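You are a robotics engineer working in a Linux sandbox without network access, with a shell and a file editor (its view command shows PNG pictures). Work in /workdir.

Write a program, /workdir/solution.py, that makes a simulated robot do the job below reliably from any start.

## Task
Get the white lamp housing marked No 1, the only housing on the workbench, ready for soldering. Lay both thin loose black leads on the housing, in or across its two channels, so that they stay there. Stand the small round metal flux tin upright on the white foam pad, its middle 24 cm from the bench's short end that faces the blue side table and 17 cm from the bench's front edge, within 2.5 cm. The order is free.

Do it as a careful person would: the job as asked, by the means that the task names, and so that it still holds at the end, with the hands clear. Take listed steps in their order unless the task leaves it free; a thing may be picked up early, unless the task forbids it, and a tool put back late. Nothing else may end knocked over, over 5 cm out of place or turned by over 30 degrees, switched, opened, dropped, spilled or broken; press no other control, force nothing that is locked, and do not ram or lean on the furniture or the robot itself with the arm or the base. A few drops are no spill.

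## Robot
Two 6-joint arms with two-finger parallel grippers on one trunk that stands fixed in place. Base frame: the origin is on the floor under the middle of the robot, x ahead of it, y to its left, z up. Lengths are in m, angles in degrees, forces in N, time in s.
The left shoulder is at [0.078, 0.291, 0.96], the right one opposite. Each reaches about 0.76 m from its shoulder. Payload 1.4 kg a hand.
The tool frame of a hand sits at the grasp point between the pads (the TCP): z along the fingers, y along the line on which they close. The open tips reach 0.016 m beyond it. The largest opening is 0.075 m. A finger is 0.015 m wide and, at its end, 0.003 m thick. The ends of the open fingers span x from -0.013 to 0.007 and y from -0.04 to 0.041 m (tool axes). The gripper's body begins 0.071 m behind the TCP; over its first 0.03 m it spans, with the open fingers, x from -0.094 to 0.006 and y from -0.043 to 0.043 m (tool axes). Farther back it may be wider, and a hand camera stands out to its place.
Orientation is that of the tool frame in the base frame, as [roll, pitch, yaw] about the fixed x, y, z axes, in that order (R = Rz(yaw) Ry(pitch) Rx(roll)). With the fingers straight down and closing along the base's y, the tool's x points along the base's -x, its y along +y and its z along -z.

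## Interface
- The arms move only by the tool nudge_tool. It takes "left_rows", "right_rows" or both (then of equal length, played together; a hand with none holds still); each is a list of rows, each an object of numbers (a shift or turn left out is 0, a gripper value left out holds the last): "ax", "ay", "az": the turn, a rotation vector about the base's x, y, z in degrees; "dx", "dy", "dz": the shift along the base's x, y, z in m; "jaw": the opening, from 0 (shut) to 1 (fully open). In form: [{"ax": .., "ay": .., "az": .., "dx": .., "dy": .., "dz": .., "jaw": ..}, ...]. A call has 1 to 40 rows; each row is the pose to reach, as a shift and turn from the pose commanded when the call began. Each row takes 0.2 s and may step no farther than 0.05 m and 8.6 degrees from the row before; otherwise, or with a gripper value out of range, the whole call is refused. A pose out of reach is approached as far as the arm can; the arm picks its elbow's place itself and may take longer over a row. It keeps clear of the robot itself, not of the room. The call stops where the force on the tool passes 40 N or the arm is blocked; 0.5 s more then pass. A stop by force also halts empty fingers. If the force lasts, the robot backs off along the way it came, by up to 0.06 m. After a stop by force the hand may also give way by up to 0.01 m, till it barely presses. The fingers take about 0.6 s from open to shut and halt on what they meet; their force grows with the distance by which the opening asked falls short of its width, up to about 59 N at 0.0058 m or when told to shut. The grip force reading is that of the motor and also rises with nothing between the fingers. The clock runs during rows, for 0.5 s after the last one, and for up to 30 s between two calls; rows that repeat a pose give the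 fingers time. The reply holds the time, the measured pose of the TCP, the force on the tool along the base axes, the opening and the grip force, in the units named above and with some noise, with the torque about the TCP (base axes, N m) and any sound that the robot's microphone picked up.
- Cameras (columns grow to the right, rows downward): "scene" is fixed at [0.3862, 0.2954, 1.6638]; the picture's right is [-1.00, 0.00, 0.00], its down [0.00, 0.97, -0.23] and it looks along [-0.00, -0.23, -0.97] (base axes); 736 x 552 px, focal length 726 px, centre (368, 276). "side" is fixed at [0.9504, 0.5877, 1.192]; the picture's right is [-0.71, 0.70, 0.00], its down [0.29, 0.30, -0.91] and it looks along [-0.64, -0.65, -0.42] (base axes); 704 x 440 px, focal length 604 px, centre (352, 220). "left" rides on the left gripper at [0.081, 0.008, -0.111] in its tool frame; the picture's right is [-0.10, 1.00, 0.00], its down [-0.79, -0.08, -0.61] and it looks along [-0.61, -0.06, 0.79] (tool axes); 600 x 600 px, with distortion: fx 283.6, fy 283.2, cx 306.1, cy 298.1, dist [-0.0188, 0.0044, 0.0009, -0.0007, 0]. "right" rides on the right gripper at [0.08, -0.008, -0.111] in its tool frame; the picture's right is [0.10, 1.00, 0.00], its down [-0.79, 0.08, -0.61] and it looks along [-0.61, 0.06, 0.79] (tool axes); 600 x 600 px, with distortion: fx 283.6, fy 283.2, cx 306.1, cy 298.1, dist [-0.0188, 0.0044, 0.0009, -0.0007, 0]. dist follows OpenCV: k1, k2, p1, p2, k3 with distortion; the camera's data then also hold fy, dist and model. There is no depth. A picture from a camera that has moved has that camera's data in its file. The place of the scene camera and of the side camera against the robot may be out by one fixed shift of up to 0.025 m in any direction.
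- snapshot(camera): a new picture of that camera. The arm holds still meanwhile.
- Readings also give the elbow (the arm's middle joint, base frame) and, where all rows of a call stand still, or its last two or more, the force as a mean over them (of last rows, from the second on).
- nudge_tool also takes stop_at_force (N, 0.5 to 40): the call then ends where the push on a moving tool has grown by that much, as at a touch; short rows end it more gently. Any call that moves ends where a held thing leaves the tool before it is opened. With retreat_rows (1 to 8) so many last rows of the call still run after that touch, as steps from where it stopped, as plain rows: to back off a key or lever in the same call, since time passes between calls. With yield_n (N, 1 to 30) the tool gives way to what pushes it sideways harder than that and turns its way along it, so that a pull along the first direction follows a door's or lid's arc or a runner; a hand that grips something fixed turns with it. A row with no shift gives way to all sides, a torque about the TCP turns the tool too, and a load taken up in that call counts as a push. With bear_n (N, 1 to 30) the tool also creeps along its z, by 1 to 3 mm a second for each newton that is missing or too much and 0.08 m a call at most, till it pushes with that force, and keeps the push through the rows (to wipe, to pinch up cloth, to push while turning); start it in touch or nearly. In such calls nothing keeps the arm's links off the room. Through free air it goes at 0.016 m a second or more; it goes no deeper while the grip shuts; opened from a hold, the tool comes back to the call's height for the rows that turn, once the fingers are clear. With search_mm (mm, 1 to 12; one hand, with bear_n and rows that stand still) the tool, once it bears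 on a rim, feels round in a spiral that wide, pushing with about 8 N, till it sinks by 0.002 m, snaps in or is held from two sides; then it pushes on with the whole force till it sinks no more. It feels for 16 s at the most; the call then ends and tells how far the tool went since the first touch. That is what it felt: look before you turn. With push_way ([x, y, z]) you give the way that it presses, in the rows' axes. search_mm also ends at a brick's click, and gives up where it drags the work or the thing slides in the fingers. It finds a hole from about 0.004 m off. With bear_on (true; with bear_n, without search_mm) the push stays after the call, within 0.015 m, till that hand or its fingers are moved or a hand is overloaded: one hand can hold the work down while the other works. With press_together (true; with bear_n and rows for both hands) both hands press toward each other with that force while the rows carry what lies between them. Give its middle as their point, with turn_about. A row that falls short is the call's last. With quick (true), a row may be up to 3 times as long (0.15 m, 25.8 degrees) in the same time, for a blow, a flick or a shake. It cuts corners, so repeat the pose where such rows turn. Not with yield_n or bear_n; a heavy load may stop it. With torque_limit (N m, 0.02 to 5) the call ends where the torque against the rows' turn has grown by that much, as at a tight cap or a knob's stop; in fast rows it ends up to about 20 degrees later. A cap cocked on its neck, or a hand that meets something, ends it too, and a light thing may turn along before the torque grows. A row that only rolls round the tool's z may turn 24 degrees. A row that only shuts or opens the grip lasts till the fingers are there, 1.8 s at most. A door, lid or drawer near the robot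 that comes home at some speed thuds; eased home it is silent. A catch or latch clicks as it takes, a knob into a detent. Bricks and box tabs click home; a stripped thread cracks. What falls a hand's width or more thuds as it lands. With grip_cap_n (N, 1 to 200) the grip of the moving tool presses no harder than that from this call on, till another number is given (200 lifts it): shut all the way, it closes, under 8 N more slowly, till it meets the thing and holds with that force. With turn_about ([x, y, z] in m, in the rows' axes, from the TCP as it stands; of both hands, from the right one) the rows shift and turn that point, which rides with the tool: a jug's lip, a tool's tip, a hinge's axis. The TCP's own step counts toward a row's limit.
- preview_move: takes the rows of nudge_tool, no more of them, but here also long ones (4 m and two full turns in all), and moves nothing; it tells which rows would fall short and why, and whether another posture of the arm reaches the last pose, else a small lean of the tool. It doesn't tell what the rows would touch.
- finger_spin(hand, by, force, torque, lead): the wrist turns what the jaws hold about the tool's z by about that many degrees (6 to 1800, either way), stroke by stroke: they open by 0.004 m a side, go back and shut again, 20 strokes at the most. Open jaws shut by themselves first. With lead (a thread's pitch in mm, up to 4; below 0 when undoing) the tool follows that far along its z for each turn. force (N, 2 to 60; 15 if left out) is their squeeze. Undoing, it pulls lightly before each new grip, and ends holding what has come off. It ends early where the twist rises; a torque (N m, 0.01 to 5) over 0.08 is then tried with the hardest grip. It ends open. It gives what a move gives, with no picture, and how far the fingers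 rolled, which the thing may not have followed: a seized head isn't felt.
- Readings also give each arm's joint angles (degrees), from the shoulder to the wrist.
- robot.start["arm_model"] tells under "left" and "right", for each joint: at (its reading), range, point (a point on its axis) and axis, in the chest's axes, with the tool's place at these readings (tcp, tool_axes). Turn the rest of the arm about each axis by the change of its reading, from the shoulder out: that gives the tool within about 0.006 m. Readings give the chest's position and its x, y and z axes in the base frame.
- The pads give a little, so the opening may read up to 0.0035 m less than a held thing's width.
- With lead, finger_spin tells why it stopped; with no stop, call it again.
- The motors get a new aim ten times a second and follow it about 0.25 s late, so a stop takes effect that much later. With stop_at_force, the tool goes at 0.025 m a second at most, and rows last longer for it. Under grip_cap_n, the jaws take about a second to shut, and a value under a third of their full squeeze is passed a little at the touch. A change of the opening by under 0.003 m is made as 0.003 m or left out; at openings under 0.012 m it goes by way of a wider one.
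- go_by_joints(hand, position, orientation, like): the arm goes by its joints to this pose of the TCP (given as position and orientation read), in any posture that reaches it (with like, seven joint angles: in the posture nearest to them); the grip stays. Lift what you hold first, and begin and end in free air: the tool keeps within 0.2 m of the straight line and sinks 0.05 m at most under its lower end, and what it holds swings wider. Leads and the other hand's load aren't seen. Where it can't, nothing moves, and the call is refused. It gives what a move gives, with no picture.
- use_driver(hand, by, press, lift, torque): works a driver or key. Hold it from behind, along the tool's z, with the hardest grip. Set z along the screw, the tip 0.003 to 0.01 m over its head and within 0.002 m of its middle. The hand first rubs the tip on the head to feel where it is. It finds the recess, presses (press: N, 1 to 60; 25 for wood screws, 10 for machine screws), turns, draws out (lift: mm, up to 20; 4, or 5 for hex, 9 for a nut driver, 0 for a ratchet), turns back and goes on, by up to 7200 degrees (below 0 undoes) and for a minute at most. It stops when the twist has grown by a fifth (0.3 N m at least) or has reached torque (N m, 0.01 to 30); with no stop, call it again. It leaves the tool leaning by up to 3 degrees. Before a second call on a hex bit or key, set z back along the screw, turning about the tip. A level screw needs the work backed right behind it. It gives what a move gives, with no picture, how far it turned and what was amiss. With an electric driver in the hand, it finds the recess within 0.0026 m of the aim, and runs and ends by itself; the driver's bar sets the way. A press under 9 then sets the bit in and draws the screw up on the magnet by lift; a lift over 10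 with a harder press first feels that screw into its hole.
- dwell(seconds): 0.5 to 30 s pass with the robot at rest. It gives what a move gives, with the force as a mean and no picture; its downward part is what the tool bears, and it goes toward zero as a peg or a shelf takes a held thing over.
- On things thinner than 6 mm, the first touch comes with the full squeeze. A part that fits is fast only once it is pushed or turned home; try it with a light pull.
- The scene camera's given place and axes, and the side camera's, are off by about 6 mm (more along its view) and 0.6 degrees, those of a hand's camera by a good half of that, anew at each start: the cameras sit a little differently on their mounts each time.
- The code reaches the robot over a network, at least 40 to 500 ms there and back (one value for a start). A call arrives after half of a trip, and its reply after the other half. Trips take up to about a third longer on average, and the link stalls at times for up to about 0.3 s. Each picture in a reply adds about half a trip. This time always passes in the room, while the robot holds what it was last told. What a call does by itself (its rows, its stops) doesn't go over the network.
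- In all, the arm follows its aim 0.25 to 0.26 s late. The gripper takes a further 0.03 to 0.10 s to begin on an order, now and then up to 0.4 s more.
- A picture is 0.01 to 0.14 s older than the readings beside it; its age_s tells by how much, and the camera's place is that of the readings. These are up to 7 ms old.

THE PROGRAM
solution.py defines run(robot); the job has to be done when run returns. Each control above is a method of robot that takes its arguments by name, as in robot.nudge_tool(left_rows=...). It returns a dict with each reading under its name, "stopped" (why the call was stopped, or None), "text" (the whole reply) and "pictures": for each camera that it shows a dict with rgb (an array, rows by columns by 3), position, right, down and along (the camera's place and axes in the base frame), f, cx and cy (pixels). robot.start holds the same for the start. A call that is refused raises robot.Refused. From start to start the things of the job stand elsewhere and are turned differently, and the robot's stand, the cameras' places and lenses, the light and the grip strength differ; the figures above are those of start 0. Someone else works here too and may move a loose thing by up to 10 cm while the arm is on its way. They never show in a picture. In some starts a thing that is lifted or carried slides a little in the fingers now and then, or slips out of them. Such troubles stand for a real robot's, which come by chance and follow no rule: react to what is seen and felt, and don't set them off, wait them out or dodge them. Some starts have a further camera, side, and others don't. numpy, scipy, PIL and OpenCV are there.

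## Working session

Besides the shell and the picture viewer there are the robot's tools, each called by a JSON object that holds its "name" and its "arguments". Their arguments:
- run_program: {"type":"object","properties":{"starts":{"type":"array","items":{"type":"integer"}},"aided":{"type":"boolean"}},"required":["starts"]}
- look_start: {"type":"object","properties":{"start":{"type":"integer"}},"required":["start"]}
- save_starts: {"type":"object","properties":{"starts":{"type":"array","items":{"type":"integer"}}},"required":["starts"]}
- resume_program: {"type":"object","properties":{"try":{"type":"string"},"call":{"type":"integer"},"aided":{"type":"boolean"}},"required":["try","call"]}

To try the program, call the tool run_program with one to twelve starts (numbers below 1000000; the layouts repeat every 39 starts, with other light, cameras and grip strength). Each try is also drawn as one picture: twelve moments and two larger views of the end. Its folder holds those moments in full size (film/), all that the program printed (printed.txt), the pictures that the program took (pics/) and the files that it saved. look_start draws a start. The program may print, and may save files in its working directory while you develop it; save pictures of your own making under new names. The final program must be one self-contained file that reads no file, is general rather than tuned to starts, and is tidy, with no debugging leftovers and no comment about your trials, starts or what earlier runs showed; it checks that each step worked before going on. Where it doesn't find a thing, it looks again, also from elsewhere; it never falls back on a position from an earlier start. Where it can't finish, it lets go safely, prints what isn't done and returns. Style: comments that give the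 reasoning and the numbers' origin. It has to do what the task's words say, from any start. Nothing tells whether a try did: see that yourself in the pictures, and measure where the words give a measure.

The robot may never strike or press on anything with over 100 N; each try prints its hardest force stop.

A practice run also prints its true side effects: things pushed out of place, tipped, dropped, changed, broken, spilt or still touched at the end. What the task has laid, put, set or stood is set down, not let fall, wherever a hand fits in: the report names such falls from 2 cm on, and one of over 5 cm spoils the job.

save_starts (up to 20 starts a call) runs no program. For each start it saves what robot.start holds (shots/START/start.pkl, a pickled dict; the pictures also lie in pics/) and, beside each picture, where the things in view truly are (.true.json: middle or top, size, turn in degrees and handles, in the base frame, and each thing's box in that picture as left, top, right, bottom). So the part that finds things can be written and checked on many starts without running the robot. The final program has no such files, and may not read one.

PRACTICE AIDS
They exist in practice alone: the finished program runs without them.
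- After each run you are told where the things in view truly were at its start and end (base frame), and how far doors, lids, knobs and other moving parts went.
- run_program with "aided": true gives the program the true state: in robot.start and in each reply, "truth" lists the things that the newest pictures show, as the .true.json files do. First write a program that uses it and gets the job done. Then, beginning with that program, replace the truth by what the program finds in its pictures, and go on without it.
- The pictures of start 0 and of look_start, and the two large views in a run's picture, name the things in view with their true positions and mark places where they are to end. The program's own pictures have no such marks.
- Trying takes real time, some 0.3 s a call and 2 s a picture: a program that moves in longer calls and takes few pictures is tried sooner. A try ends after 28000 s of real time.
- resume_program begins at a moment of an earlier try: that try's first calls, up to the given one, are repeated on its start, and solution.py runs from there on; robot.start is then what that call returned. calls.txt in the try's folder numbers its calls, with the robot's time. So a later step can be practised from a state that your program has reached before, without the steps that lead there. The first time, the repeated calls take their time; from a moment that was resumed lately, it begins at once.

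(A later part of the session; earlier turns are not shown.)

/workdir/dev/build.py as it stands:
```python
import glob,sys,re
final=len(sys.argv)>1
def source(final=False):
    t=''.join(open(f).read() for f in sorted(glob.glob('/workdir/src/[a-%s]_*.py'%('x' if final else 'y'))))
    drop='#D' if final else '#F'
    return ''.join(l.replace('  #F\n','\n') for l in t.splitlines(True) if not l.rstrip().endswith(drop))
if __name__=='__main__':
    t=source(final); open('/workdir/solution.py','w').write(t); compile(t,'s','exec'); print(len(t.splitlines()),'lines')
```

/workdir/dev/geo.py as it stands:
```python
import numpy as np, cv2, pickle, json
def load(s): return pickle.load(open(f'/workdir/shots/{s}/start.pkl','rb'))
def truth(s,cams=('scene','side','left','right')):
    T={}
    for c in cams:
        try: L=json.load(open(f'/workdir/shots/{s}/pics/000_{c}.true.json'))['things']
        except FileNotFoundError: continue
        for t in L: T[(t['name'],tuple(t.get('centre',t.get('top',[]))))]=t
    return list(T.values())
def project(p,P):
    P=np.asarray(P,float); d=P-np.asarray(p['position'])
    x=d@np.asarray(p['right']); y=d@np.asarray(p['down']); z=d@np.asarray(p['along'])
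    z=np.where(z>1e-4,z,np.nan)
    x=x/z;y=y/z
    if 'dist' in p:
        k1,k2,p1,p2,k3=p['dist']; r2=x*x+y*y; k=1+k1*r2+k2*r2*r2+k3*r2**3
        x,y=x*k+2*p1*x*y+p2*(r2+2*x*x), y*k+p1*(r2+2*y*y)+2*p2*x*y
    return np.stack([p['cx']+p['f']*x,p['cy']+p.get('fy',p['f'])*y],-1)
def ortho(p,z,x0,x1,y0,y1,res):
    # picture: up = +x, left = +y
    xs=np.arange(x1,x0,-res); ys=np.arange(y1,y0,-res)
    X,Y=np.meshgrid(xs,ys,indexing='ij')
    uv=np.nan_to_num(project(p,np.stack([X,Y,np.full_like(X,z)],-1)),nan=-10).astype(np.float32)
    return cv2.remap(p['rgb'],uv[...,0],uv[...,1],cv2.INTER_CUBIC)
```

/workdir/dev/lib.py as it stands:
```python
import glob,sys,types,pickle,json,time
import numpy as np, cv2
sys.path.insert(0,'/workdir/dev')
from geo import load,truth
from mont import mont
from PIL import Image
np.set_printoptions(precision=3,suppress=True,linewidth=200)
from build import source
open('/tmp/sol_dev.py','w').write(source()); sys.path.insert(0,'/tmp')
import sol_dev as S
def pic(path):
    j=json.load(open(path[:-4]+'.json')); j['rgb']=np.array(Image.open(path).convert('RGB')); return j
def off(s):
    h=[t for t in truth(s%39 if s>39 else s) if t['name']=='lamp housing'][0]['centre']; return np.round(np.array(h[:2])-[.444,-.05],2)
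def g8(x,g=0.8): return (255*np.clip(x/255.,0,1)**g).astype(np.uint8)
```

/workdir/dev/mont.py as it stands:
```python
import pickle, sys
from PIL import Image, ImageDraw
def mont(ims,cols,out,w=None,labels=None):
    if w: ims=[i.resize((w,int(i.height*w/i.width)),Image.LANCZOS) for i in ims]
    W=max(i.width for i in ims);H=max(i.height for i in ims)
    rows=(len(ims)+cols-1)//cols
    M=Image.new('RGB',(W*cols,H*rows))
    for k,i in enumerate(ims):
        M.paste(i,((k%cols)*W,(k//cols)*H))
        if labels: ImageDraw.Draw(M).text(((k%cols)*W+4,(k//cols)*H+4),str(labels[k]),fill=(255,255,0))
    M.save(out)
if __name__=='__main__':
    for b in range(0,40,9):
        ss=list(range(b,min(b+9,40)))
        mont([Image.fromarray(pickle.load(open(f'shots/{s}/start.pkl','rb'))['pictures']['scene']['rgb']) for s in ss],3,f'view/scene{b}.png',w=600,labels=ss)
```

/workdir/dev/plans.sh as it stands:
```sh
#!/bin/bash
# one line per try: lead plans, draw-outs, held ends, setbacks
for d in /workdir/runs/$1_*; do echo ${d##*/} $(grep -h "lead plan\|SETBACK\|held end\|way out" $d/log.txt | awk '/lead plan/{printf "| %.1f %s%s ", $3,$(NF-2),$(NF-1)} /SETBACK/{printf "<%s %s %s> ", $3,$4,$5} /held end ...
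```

View /workdir/view/a.png

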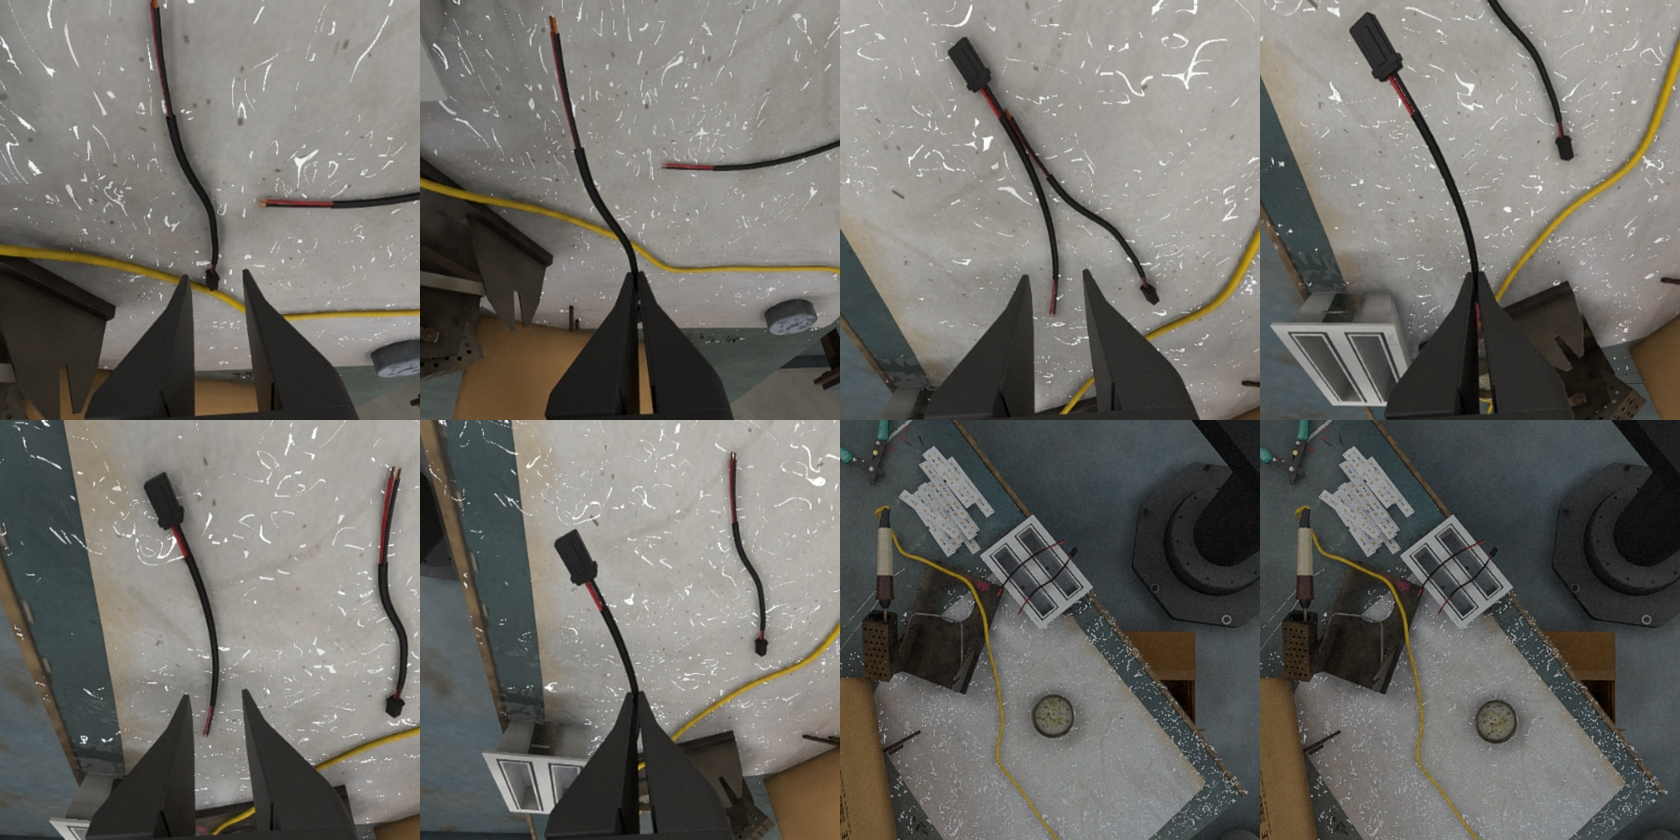

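```bash
cd /workdir; cp solution.py /tmp/final_028.py; python3 dev/build.py; cd dev; bash plans.sh 021 | grep 207; bash plans.sh 024 | grep 246; for r in 019 021 023 027; do bash plans.sh $r; done | grep -oE "e[0-9]+/[0-9]+" | sort -t/ -k2,2n -k1,1 | tr '\n' ' '
```

```text
1629 lines
021_start207 | 0.0 (-76,17) e70/70 | 0.0 (16,17) W e67/70 <thing slipped from>
024_start246 | 1.0 (18,17) e42/46 <drop lead 0.69> | 0.0 (-76,17) e76/70 | 15.4 (-92,45) W e0/22 <lead is held> | 0.0 (-77,17) e60/70 <drop lead 0.31> | 0.0 (-73,17) e66/70
e0/46 e40/46 e48/46 e50/46 e0/58 e34/58 e36/58 e44/58 e46/58 e46/58 e46/58 e48/58 e48/58 e50/58 e52/58 e54/58 e54/58 e54/58 e54/58 e56/58 e56/58 e58/58 e58/58 e60/58 e62/58 e62/58 e64/58 e66/58 e66/58 e68/58 e70/58 e0/70 e0/70 e44/70 e46/70 e46/70 e52/70 e58/70 e58/70 e58/70 e58/70 e58/70 e60/70 e60/70 e60/70 e60/70 e60/70 e61/70 e62/70 e62/70 e62/70 e62/70 e62/70 e62/70 e63/70 e64/70 e64/70 e65/70 e66/70 e66/70 e66/70 e66/70 e66/70 e66/70 e66/70 e66/70 e67/70 e68/70 e68/70 e68/70 e68/70 e68/70 e68/70 e68/70 e68/70 e68/70 e69/70 e70/70 e70/70 e70/70 e70/70 e70/70 e70/70 e70/70 e70/70 e71/70 e72/70 e72/70 e72/70 e72/70 e74/70 e74/70 e74/70 e75/70 e75/70 e78/70 e78/70 e78/70 e79/70 
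```

{"name": "run_program", "arguments": {"starts": [324]}}

```text
start 324: the program ran to its end; ended at 240 s after 149 calls; force stops 0; side effects: none; picture: runs/029_start324/film.png
truly, at the start (base frame, m): connector lead middle [0.497, 0.137, 0.766], turned -145.0 degrees; lamp housing middle [0.394, 0.0, 0.786], turned -88.0 degrees; connector lead middle [0.483, 0.237, 0.764], turned -74.0 degrees; flux tin middle [0.532, -0.059, 0.783], turned -70.0 degrees; white foam pad top [0.51, 0.26, 0.762], turned -90.0 degrees; led strip middle [0.393, -0.18, 0.761], turned -90.0 degrees; led strip middle [0.428, -0.172, 0.762], turned -91.0 degrees; led strip middle [0.437, -0.167, 0.766], turned -90.0 degrees; led strip middle [0.442, -0.146, 0.761], turned 87.0 degrees; led strip middle [0.402, -0.21, 0.763], turned 94.0 degrees; led strip middle [0.428, -0.198, 0.766], turned -90.0 degrees; led strip middle [0.411, -0.211, 0.764], turned -88.0 degrees; led strip middle [0.453, -0.171, 0.763], turned 89.0 degrees; led strip middle [0.466, -0.169, 0.761], turned -90.0 degrees; led strip middle [0.468, -0.181, 0.765], turned 106.0 degrees; led strip middle [0.476, -0.166, 0.763], turned -92.0 degrees
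truly, at the end (base frame, m): connector lead middle [0.381, 0.015, 0.814], turned -153.0 degrees; lamp housing middle [0.394, -0.003, 0.786], turned -88.0 degrees; connector lead middle [0.398, -0.027, 0.81], turned 2.0 degrees; flux tin middle [0.515, 0.208, 0.773], turned -63.0 degrees; white foam pad top [0.51, 0.26, 0.762], turned -90.0 degrees; board offcut middle [0.399, -0.401, 0.761], turned 173.0 degrees; board offcut middle [0.431, -0.437, 0.761], turned -124.0 degrees; board offcut middle [0.422, -0.419, 0.761], turned -96.0 degrees; insulation scrap middle [0.442, -0.388, 0.761], turned -122.0 degrees; led strip panel middle [0.486, -0.536, 0.761], turned -95.0 degrees; tip thermometer middle [0.455, -0.695, 0.775], turned -90.0 degrees; insulation scrap middle [0.416, -0.317, 0.761], turned -170.0 degrees; board offcut middle [0.423, -0.323, 0.761], turned -176.0 degrees; wire stripper handle middle [0.447, -0.339, 0.765], turned to -0.0 degrees (shut 38.0, open 0.0); insulation scrap middle [0.432, -0.312, 0.761], turned -83.0 degrees; insulation scrap middle [0.424, -0.303, 0.761], turned -92.0 degrees
truly, parts that move: wire stripper handle turns from 38 (shut) to 0 (open) degrees: -0 at the start, -0 to -0 on the way, -0 at the end; housing carton front flap turns from 0 (shut) to 130 (open) degrees: -0 at the start, -0 to -0 on the way, -0 at the end
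Setback: the lead is held too near its end
Setback: the lead is held too near its end
Setback: the thing slipped from the fingers
Done: both leads lie on the housing and the tin stands at its place.
```

```bash
cd /workdir/dev; grep -E "^mount|^shift|lead plan|track|held end|SETBACK|way out|gripped|^survey|offset" ../runs/029_start324/log.txt | cut -c1-200; awk '/lead plan/{f=1} f{print; n++} n>26{exit}' ../runs/029_start324/log.txt | grep -v miss; python3 - <<'E'
from lib import *
d='/workdir/runs/029_start324/'
fs=sorted(glob.glob(d+'o_*.jpg'))[:6]
mont([Image.open(f).crop((100,0,500,420)) for f in fs],6,'/workdir/view/a.png',w=320)
E
```

```text
mount left [0.0023 -0.0002 0.0006]
mount right [0. 0.0014 0.0043]
shift [-0.0141 -0.0149 0.0085] seen [0.3852 -0.0065 0.8138]
survey housing [0.3852 -0.0066 0.811 91.6034 0. 0.] tin [0.5243 -0.0661 0.795] goal [0.5053 0.2076] loose ([0.4853 0.2331 0.766], [0.4939 0.1317 0.766]) laid ()
lead plan 1.134 left [0.518 0.1391 0.762] (5, 24) 0.026
  track 0.005 0.002667 -2 seen 0.9731 cover 1
  track 0 0.002 -2 seen 0.9866 cover 1
  gripped 0.0022
  way out [-0.0299 -0.0026 -0.] 0 0.3438
  held end 0 False planned 0.094
SETBACK the lead is held too near its end
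survey housing [0.3851 -0.0066 0.811 91.6252 0. 0.] tin [0.5243 -0.0661 0.795] goal [0.5053 0.2076] loose ([0.5121 0.2372 0.766], [0.4851 0.2347 0.766]) laid ()
lead plan 1.441 left [0.4945 0.2124 0.762] (-83, 10) 0.026
  track 0.005 -0.009333 -2 seen 0.9555 cover 1
  track 0.001667 -0.0012 -2 seen 0.9869 cover 1
  gripped 0.0025
  way out [-0.0086 -0.0594 0.] 165 1.238
  held end 0 False planned 0.094
SETBACK the lead is held too near its end
survey housing [0.3851 -0.0066 0.811 91.5265 0. 0.] tin [0.5243 -0.0661 0.795] goal [0.5053 0.2076] loose ([0.4298 0.1988 0.766], [0.5203 0.2298 0.766]) laid ()
lead plan 0.0001154 left [0.4344 0.1996 0.762] (-74, 17) 0.026
  track 0 -0.009333 -2 seen 1 cover 1
  track 0.005 -0.0012 -2 seen 0.9996 cover 1
  gripped 0.0025
  held end 0.0721 True planned 0.07
  offset [0.0027 0.0011 -0.0009]
survey housing [0.3851 -0.0066 0.811 91.5411 0. 0.] tin [0.5243 -0.0661 0.795] goal [0.5053 0.2076] loose ([0.5203 0.2298 0.766]) laid ([0.3947 -0.0266 0.8142])
lead plan 0.002265 left [0.5211 0.2318 0.762] (-42, 17) 0.026
  track -0.005 -0.01067 -2 seen 1 cover 1
  track 0.005 -0.0008 -2 seen 0.9902 cover 1
  gripped 0.0025
  held end 0.0652 True planned 0.07
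  offset [0.0017 0.0003 -0.0015]
survey housing [0.3853 -0.0092 0.811 91.7895 0. 0.] tin [0.5243 -0.0661 0.795] goal [0.5053 0.2076] loose () laid ([0.395 -0.0289 0.8142], [0.3884 0.0086 0.8148])
  gripped 0.004
SETBACK the thing slipped from the fingers
survey housing [0.3854 -0.0092 0.811 91.8575 0. 0.] tin [0.5226 -0.0666 0.795] goal [0.5053 0.2076] loose () laid ([0.395 -0.0289 0.8142], [0.3885 0.0085 0.8148])
  gripped 0.004
survey housing [0.3853 -0.0092 0.811 91.848 0. 0.] tin [0.5081 0.2024 0.785] goal [0.5053 0.2076] loose () laid ([0.395 -0.0289 0.8142], [0.3884 0.0085 0.8148])
lead plan 1.134 left [0.518 0.1391 0.762] (5, 24) 0.026
 travel left to [0.518 0.1391 0.827] heights [1. 0.98 0.95 0.92 0.89 0.86]
      #11 t28 l [0.519 0.1366 0.8241] aim [-0.004 0.002 -0.006] F [1. 0. 3.] op 0.026 
    pic #12 left
  track 0.005 0.002667 -2 seen 0.9731 cover 1
      #13 t30 l [0.5235 0.144 0.7842] aim [-0.004 0.003 -0.007] F [-0. -1. 1.] op 0.026 
    pic #14 left
  track 0 0.002 -2 seen 0.9866 cover 1
      #15 t31 l [0.5212 0.1445 0.7731] aim [-0.003 0.002 -0.007] F [-6. 2. 2.] op 0.026 
      #16 t31 l [0.5217 0.1461 0.7677] aim [-0.004 0.001 -0.009] F [2. -1. 1.] op 0.026 
      #17 t32 l [0.5217 0.1462 0.7621] aim [-0.005 0.001 -0.008] F [-1. 0. 1.] op 0.026 
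      #18 t33 l [0.5219 0.146 0.7612] aim [-0.005 0.001 -0.012] F [1. -1. 4.] op 0.0262 
      #19 t34 l [0.522 0.146 0.761] aim [-0.005 0.001 -0.017] F [2. -2. 6.] op 0.026 
      #20 t35 l [0.5225 0.1469 0.761] aim [-0.006 0.001 -0.017] F [-2. 0. 6.] op 0.0022 
  gripped 0.0022
  way out [-0.0299 -0.0026 -0.] 0 0.3438
      #21 t36 l [0.5215 0.147 0.774] aim [0.005 -0.003 0.01] F [0. 0. -4.] op 0.0022 
      #22 t38 l [0.4934 0.1447 0.7747] aim [-0.001 -0.002 0.004] F [6. -2. -1.] op 0.0022 
      #23 t39 l [0.4964 0.1432 0.8546] aim [-0.001 -0.001 0.005] F [2. 0. -2.] op 0.0022 
    pic #24 left
  held end 0 False planned 0.094
```

View /workdir/view/a.png

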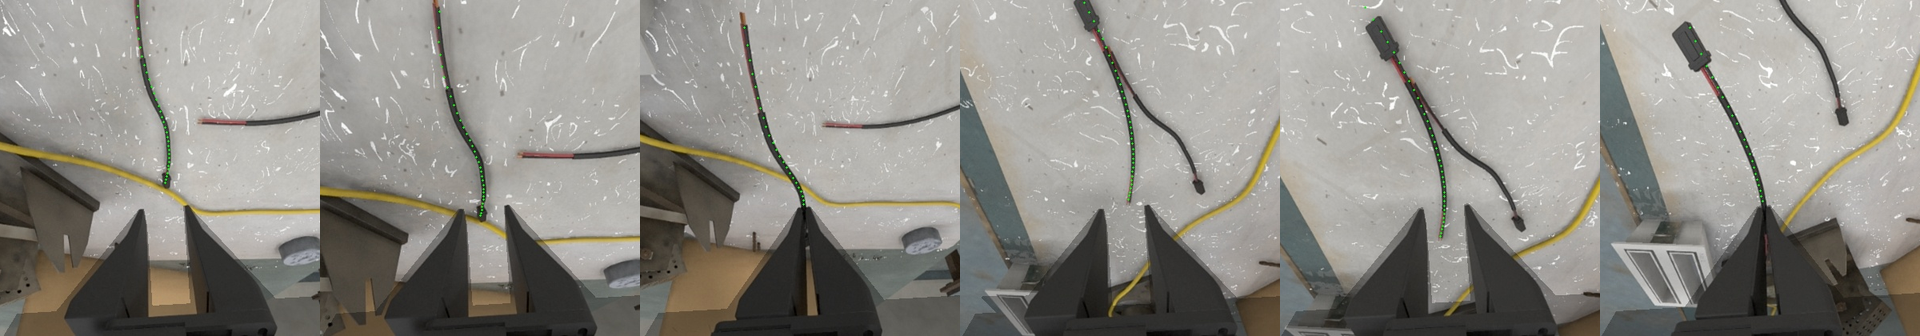

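```bash
cd /workdir; ls; ls src dev; wc -l src/*.py; grep -n "0.025\|0\.09\b" src/f_plan.py src/g_job.py
```

```text
dev
pics
runs
shots
solution.py
src
src_v1
src_v2
src_v3
src_v4
src_v5
src_v6
start0
view
dev:
allshots.py
astdiff.py
ba.pkl
ba.py
brief.py
build.py
cable.py
cal.pkl
calls.py
corridor.py
creep.py
dense.py
ends.py
exphead.py
exphead2.py
fallb.py
first.pkl
fl.py
geo.py
grip.py
kin.py
lg.sh
lib.py
mont.py
moved.py
near.py
o1.txt
o2.txt
orth.py
ov.py
plan.py
plans.sh
red.py
replan.py
replay.py
resurvey.py
search.py
seq.py
sfm.py
shifts.pkl
show.py
stand.py
stand2.py
stand3.py
sub.py
summ.py
t1.py
t2.py
t3.py
t4.py
t5.py
tinfit.py
tinfit0.py
tinov.py
tinre.py
tintest.py
tinviews.pkl
tracks.pkl
warm.py
zoom.py

src:
a_base.py
b_see.py
c_leads.py
d_tin.py
e_arm.py
f_plan.py
g_job.py
y_debug.py
  219 src/a_base.py
  169 src/b_see.py
  133 src/c_leads.py
   89 src/d_tin.py
  278 src/e_arm.py
  252 src/f_plan.py
  443 src/g_job.py
   48 src/y_debug.py
 1631 total
src/g_job.py:57:        band = within(self.housing, np.array([GASKET[0] - (0.005 if view is self.view else 0.017), 0.09]), chart.xy)
src/g_job.py:116:        return short > 0.025 and long - short < 0.07 and within(self.housing, FLANGE, crossing, -0.014)
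src/g_job.py:235:            go(hand, at_height(pose, HOUSING_Z + 0.09), attitude(bearing(reach) + 20, lean), self.seen.obstacles(),
src/g_job.py:252:            return 0.025 * failures - np.linalg.norm(line[-1] - line[0])
src/g_job.py:298:        if not 0.025 < np.linalg.norm(end) < 0.09:  # else the fingers would miss the housing's top
src/g_job.py:315:        if offset is None or np.linalg.norm(offset) > 0.025:  # more than an arm is out
src/g_job.py:329:        for choices in ([goal], spots[nearer & (room > 0.025)]):
src/g_job.py:369:        D.drop(hand, 'tin', end + 0.025 * UP, turned, obstacles)  #D
src/g_job.py:370:        go(hand, end + 0.025 * UP, turned, obstacles, in_lane=True)
src/g_job.py:371:        if not hand.touch_down(end[2] - 0.025):
src/g_job.py:383:                    go(hand, place[0] + 0.025 * UP, place[1], obstacles)
```

```bash
cd /workdir; cat src/f_plan.py
```

```text
# ---------------------------------------------------------------------------------------------------------------------
# Planning: a grid of possible poses is costed and the cheapest taken. About 1 is a mild drawback, 10 a near collision.
# ---------------------------------------------------------------------------------------------------------------------

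# The tin is pinched by its wall, since the open hand is hardly wider than the tin and has no room round it in the
# stand. The fingertips stop just above the flux, and the opening leaves 9 mm of play on each side of the wall.
PINCH_DEPTH, PINCH_OPENING = 0.010, 0.021


class Obstacles:
    """What stands on the bench, as balls; shift is how far from them a hand's camera has found the things."""

    def __init__(self, parts):
        """Each part is a radius and points. A ball at the origin keeps the tree from being empty."""
        self.tree = cKDTree(np.vstack([np.zeros((1, 3))] + [points for _, points in parts]))
        self.radii = np.concatenate([[0.0]] + [np.full(len(points), radius) for radius, points in parts] + [[0.0]])
        self.shift = np.zeros(3)

    def gap(self, points, tips, Rs):
        """For each pose, how near the points that ride with the hand come to anything (up to 4 cm).

        Only the fingers and their load, within 10 cm of the tip, may come down to the pad. As the hand may be turned
        by 3 degrees, each point loses 5 % of its distance from the tip.
        """
        world = tips[:, None] + points @ Rs.transpose(0, 2, 1) - self.shift
        distance, nearest = self.tree.query(world, distance_upper_bound=0.06)
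        lever = np.linalg.norm(points, axis=1)
        room = np.minimum(distance - self.radii[nearest], np.where(lever > 0.1, world[..., 2] - PAD_Z, np.inf))
        return (room - 0.05 * lever).min(1).clip(max=0.04)

    def lane(self, load, tips, Rs, shoulder):
        """The path, bent by up to 9 cm toward the shoulder, that takes the tin round tall things rather than over.

        So it is carried low and over flat ground, as one carries an open tin.
        """
        tall = cKDTree((self.tree.data + self.shift)[self.tree.data[:, 2] > PLATE_Z + 0.02, :2])
        aside = heading(bearing(tips[-1] - tips[0]) + 90)
        aside *= np.sign(aside @ (shoulder - tips[0]))

        def cost(path):
            distance = tall.query((path + Rs @ load.mean(0))[:, :2])[0]
            return ((TIN_RADIUS + 0.012 - distance).clip(0) ** 2).mean() + 0.003 * ((path - tips) ** 2).mean()

        share = np.linspace(0, 1, len(tips))[:, None]
        return min((tips + np.interp(share, [0, peak, 1], [0, width, 0]) * aside
                    for peak, width in options(np.arange(0.15, 0.6, 0.05), np.arange(0, 0.091, 0.005)).T), key=cost)


def pose_cost(hand, tips, Rs, points, obstacles, cost):
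    """Add to cost what a stretched arm, likeness to a failed pinch and less than 15 mm of room are worth.

    A pose that collides, or is out of reach there or 4 cm higher, costs infinitely much. The joints keep 6 degrees
    to spare, of which the corrections by the hand's camera may use up 3.
    """
    q, able = hand.chain.solve(tips, Rs, spare=6)
    cost = np.where(able, cost + ((58 - q[:, ELBOW]).clip(0) / 15) ** 2, np.inf)
    for tip, R in hand.tried:
        cost += 2 * np.exp(-((tips - tip) ** 2).sum(1) / 0.02 ** 2 - ((Rs - R) ** 2).sum((1, 2)) / 0.5 ** 2)
    if able.any():
        gap = obstacles.gap(points, tips[able], Rs[able])
        above = hand.chain.solve(tips[able] + 0.04 * UP, Rs[able], q[able])[1]
        cost[able] += np.where(above & (gap > 0.0), 10 * (1 - gap / 0.015).clip(0) ** 2, np.inf)
    return cost


def held_lead(R, end):
    """A pinched lead in the tool's axes: from its end on the camera's side through the tip and on along the jaws."""
    onward = -heading(bearing(R[:, 0])) * max(LEAD_LENGTH - np.linalg.norm(end), 0.0)
    return (polyline([end, np.zeros(3), onward]) + 0.002 * UP) @ R


def off_centre(end):
    """The cost of pinching a lead so far from its end; held near its middle, it stays level."""
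    return np.minimum(((np.linalg.norm(end, axis=-1) - LEAD_LENGTH / 2) / 0.024) ** 2, 4)


def lead_grasps(hand, line, seen, obstacles):
    """Ways to pinch a lead, the best first: cost, tip, attitude, opening, and the end on the camera's side.

    The choices are the place (every 12 mm, and the plug), the way the hand faces along the lead, a skew against
    it, and a lean of at least 10 degrees, which keeps the tip the fingers' lowest point.
    """
    housing, middle, bare = seen.housing, len(line) // 2, bare_wire(seen.view, line)
    plug = min((2, len(line) - 3), key=lambda k: bare[k])
    places = np.union1d(np.clip(middle + np.arange(-24, 25, 6), 4, len(line) - 5), plug)
    shift, sense, skew, lean = options(places - middle, (0, 180), range(-60, 61, 15), range(10, 46, 7))
    index = np.int32(middle + shift)
    tips = line[index] - (LEAD_Z - PAD_Z) * UP
    yaws = bearing(np.gradient(line, axis=0))[index] + sense + skew
    # 26 mm leave 11 mm of play on each side of the sleeve; a skewed lead takes up more of the opening.
    Rs, openings = attitude(yaws, lean), 0.026 + 0.0003 * np.abs(skew)
    ends = -heading(yaws) * (LEAD_LENGTH / 2 + np.where(sense, -0.002, 0.002) * shift).clip(0.004)[:, None]
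    # The camera should have a free line of sight to the pinch, and the bare wire is too thin for the fingertips.
    sight = obstacles.gap(np.linspace(0.25, 1, 8)[:, None] * (CAMERA - TIP), tips + 0.02 * UP, Rs)
    cost = off_centre(ends) + (skew / 25) ** 2 + ((lean - 17) / 20) ** 2 + 4 * (1 - sight / 0.02).clip(0, 1)
    cost += 5 * bare[index]
    # The shutting jaws swing the lead into line with them, and it shouldn't lever the housing aside as it goes.
    on_top = tips[:, 2] > HOUSING_Z - 0.01
    swung = (tips + ends)[:, None] + np.linspace(0, LEAD_LENGTH, 15)[:, None] * heading(yaws)[:, None]
    cost += 1.5 * ~on_top * within(housing, FLANGE, swung, -0.003).sum(1)
    # A lead that lies badly on the housing is pinched where the fingers can't catch an edge: all over white, or none.
    swept = tips[:, None] + np.linspace(-1, 1, 15)[:, None] * (openings[:, None, None] / 2 + 0.005) * Rs[:, None, :, 1]
    solid = housing_pattern(*np.moveaxis((swept - housing[:3]) @ turn(UP, housing[3]), -1, 0)[:2]) == 0
    cost = np.where(on_top & solid.any(1) & ~solid.all(1), np.inf, cost)
    # Touching the top is meant there, so the room is judged a little above it.
    judged = tips + 0.018 * UP * (on_top & within(housing, FLANGE, tips))[:, None]
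    for opening in np.unique(openings):
        some = openings == opening
        points = np.vstack([hand_points(opening), np.zeros(3)])
        cost[some] = pose_cost(hand, judged[some], Rs[some], points, obstacles, cost[some])
    return [(cost[k], tips[k], Rs[k], openings[k], ends[k]) for k in np.argsort(cost)[:40] if np.isfinite(cost[k])]


def way_out(hand, line, tip, R, seen):
    """The level shift that draws a lead, pinched at tip, from under whatever may lie over it; zero if nothing does.

    The best is short, runs along the lead and leaves it 2 cm from all snags. On the way the fingers come no nearer
    to one than 12 mm or than they are already, and they end 5 cm inside the bench's edges.
    """
    snags, lead = cKDTree(seen.snags(line)[:, :2]), np.vstack([line, tip + hand.load @ R.T])[:, :2]
    if line[:, 2].max() > PLATE_Z + 0.02 or snags.query(lead)[0].min() > 0.005:
        return np.zeros(3)
    length, veer = options(np.arange(0.02, 0.121, 0.01), range(0, 360, 15))
    ways = length[:, None] * heading(bearing(R[:, 0]) + veer)
    room = snags.query(lead + ways[:, None, :2])[0].min(1)
    passing = snags.query((tip + np.linspace(0, 1, 13)[:, None] * ways[:, None])[..., :2])[0]
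    cost = (length / 0.06) ** 2 + 3 * np.sin(np.radians(veer)) ** 2 + 10 * (1 - room / 0.02).clip(0) ** 2
    free = (passing.min(1) > np.minimum(passing[:, 0] - 0.002, 0.012)) & on_bench(seen.bench, tip + ways, 0.05)
    cost = pose_cost(hand, tip + ways + 0.018 * UP, np.tile(R, (len(ways), 1, 1)), hand_points(0.004),
                     seen.obstacles(line), np.where(free, cost, np.inf))
    D('  way out', ways[cost.argmin()], veer[cost.argmin()], cost.min())  #D
    return ways[cost.argmin()] * np.isfinite(cost.min())


def lead_place(hand, R, load, housing, laid, obstacles):
    """The best way to lay the held lead across both channels: cost, tip and attitude.

    A lead is longer than a channel, so it goes across, with its middle on the centre line: there it rests on three
    bars and is balanced. The two lie best 2 cm to each side of the middle, the first on the far side, so that the
    second isn't carried over it.
    """
    slot, sense, slant = options(np.arange(-0.04, 0.041, 0.01), (0, 180), range(-40, 41, 10))
    flat = load @ R.T
    turns = turn(UP, housing[3] + 90 + sense + slant - bearing(flat[-1] - flat[0]))
    lines = flat @ turns.transpose(0, 2, 1)
    tips = at_height(housing[:2] + slot[:, None] * heading(housing[3])[:2] - lines.mean(1)[:, :2], HOUSING_Z)
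    cost = (slant / 20) ** 2 + ((np.abs(slot) - 0.02) / 0.015) ** 2
    if laid:
        apart = cKDTree(np.vstack(laid)[:, :2]).query((tips[:, None] + lines)[..., :2])[0].min(1)
        cost += 10 * (1 - apart / 0.022).clip(0) ** 2
    else:
        cost += 0.3 * (slot * (heading(housing[3]) @ (hand.chain.points[0] - housing[:3])) > 0)
    cost = pose_cost(hand, tips + 0.018 * UP, turns @ R, hand_points(0.016), obstacles, cost)
    best = cost.argmin()
    return cost[best], tips[best], turns[best] @ R


def lead_plan(hands, line, seen):
    """The pinch that is best for both picking and laying: cost, hand, line and the grasp's figures; or None.

    The first hand is preferred, as the survey is tied to its readings. A pinch that can't lay the lead still serves
    to bring it into the open for a better one, which caps the cost of laying.
    """
    obstacles, best = seen.obstacles(line), (np.inf,)
    for hand, extra in zip(hands, (0.0, 2.0)):
        for cost, tip, R, opening, end in lead_grasps(hand, line, seen, obstacles) if extra < best[0] else []:
            if cost + extra >= best[0] - 0.3:
                break
            laying = lead_place(hand, R, held_lead(R, end), seen.housing, seen.laid, obstacles)[0]
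            cost += extra + min(laying, 4.5 - off_centre(end))
            if cost < best[0]:
                best = cost, hand, line, tip, R, opening, end
    return best if np.isfinite(best[0]) else None


def tin_points(rim):
    """Points on the tin's rim, foot and bottom."""
    ring = (TIN_RADIUS + 0.001) * heading(np.arange(0, 360, 12.0))
    return rim + np.vstack([ring, ring - TIN_HEIGHT * UP, 0.5 * ring - TIN_HEIGHT * UP])


def wall_point(rim, R, side):
    """Where the fingertips pinch the wall, which is 2 mm inside the rim's bead: on the line of closing."""
    return rim + side * (TIN_RADIUS - 0.002) * R[..., 1] - PINCH_DEPTH * UP


def tin_plan(hand, rim, spots, obstacles):
    """The best way to pinch the tin and stand it on the first of the spots that allows it.

    Gives the cost, the side of the wall, the attitude, the spot and the attitude there. On the way the hand only
    turns about the vertical, so the tin stays upright.
    """
    side, yaw, lean = options((1, -1), range(-180, 180, 6), range(10, 50, 3))
    Rs, points = attitude(yaw, lean), hand_points(PINCH_OPENING)
    cost = pose_cost(hand, wall_point(rim, Rs, side[:, None]), Rs, points, obstacles, ((lean - 20) / 25) ** 2)
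    if np.isinf(cost.min()):
        return (np.inf,)
    grasp, swing = options(np.argsort(cost)[:min(60, np.isfinite(cost).sum())], range(-90, 91, 15))
    grasp = np.int32(grasp)
    turned = turn(UP, swing) @ Rs[grasp]
    for spot in spots:
        total = pose_cost(hand, wall_point(spot, turned, side[grasp, None]), turned, points, obstacles,
                          cost[grasp] + (swing / 90) ** 2)
        best = total.argmin()
        if total[best] < cost.min() + 4:  # no spot is worth a much tighter pinch than the best
            return total[best], side[grasp[best]], Rs[grasp[best]], spot, turned[best]
    return (np.inf,)


def refuge(hand, spots, obstacles):
    """Tip and attitude that set the hand's load down on one of the first spots with room for it, or None."""
    index, swing = options(range(len(spots)), range(-120, 121, 30))
    Rs = turn(UP, swing) @ hand.grasp
    loads = hand.load @ Rs.transpose(0, 2, 1)
    tips = at_height(spots[np.int32(index)] - loads.mean(1), PAD_Z - loads[..., 2].min(1))
    points = np.vstack([hand_points(PINCH_OPENING), hand.load])
    cost = pose_cost(hand, tips + 0.01 * UP, Rs, points, obstacles, 0.1 * index + (swing / 90) ** 2)
    return (tips[cost.argmin()], Rs[cost.argmin()]) if np.isfinite(cost.min()) else None


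def travel(hand, goal, obstacles, jaw=None, in_lane=False):
    """Go to a posture by the joints' direct way, lifted over whatever is under it.

    An empty hand goes briskly and with a wide berth; a load goes at 9 cm a second and only as high as it must.
    """
    chain, points = hand.chain, hand_points(max(hand.opening, jaw or 0))
    margin, pace = (0.035, 0.035) if hand.load is None else (0.018, 0.018)
    if hand.load is not None:
        points = np.vstack([points, hand.load])
    path = np.vstack([hand.q, chain.sweep(hand.q, goal, pace)])
    tips, Rs = chain.forward(path)
    if in_lane:
        tips = obstacles.lane(hand.load, tips, Rs, chain.points[0])
    # Levels are tried from well above the stand downward; a pose stays above the last one that is too tight.
    heights = np.linspace(tips[0, 2], tips[-1, 2], len(tips))
    for level in np.arange(0.95, heights.min() - 0.01, -0.01):
        low = np.flatnonzero(heights < level + 0.01)
        if len(low):
            heights[low[obstacles.gap(points, at_height(tips[low], level), Rs[low]) < margin]] = level + 0.01
    # The arm trails its aim by about a row, so it rises a row early and sinks a row late.
    heights = ndimage.maximum_filter1d(np.r_[tips[0, 2], heights[1:]], 3)
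    over = chain.solve(at_height(tips, heights), Rs, path)[0]
    up, down = (chain.line(path[k], chain.forward(over[k][None])[0][0], None, pace) for k in (0, -1))
    D(' travel', hand.name, 'to', tips[-1], 'heights', heights[::3].round(2))  #D
    hand.follow(np.vstack([up[:-1], over, down[-2::-1], goal]), jaw)


def go(hand, tip, R, obstacles, **manner):
    """Travel to a pose."""
    travel(hand, hand.chain.solve(tip, R)[0][0], obstacles, **manner)
```

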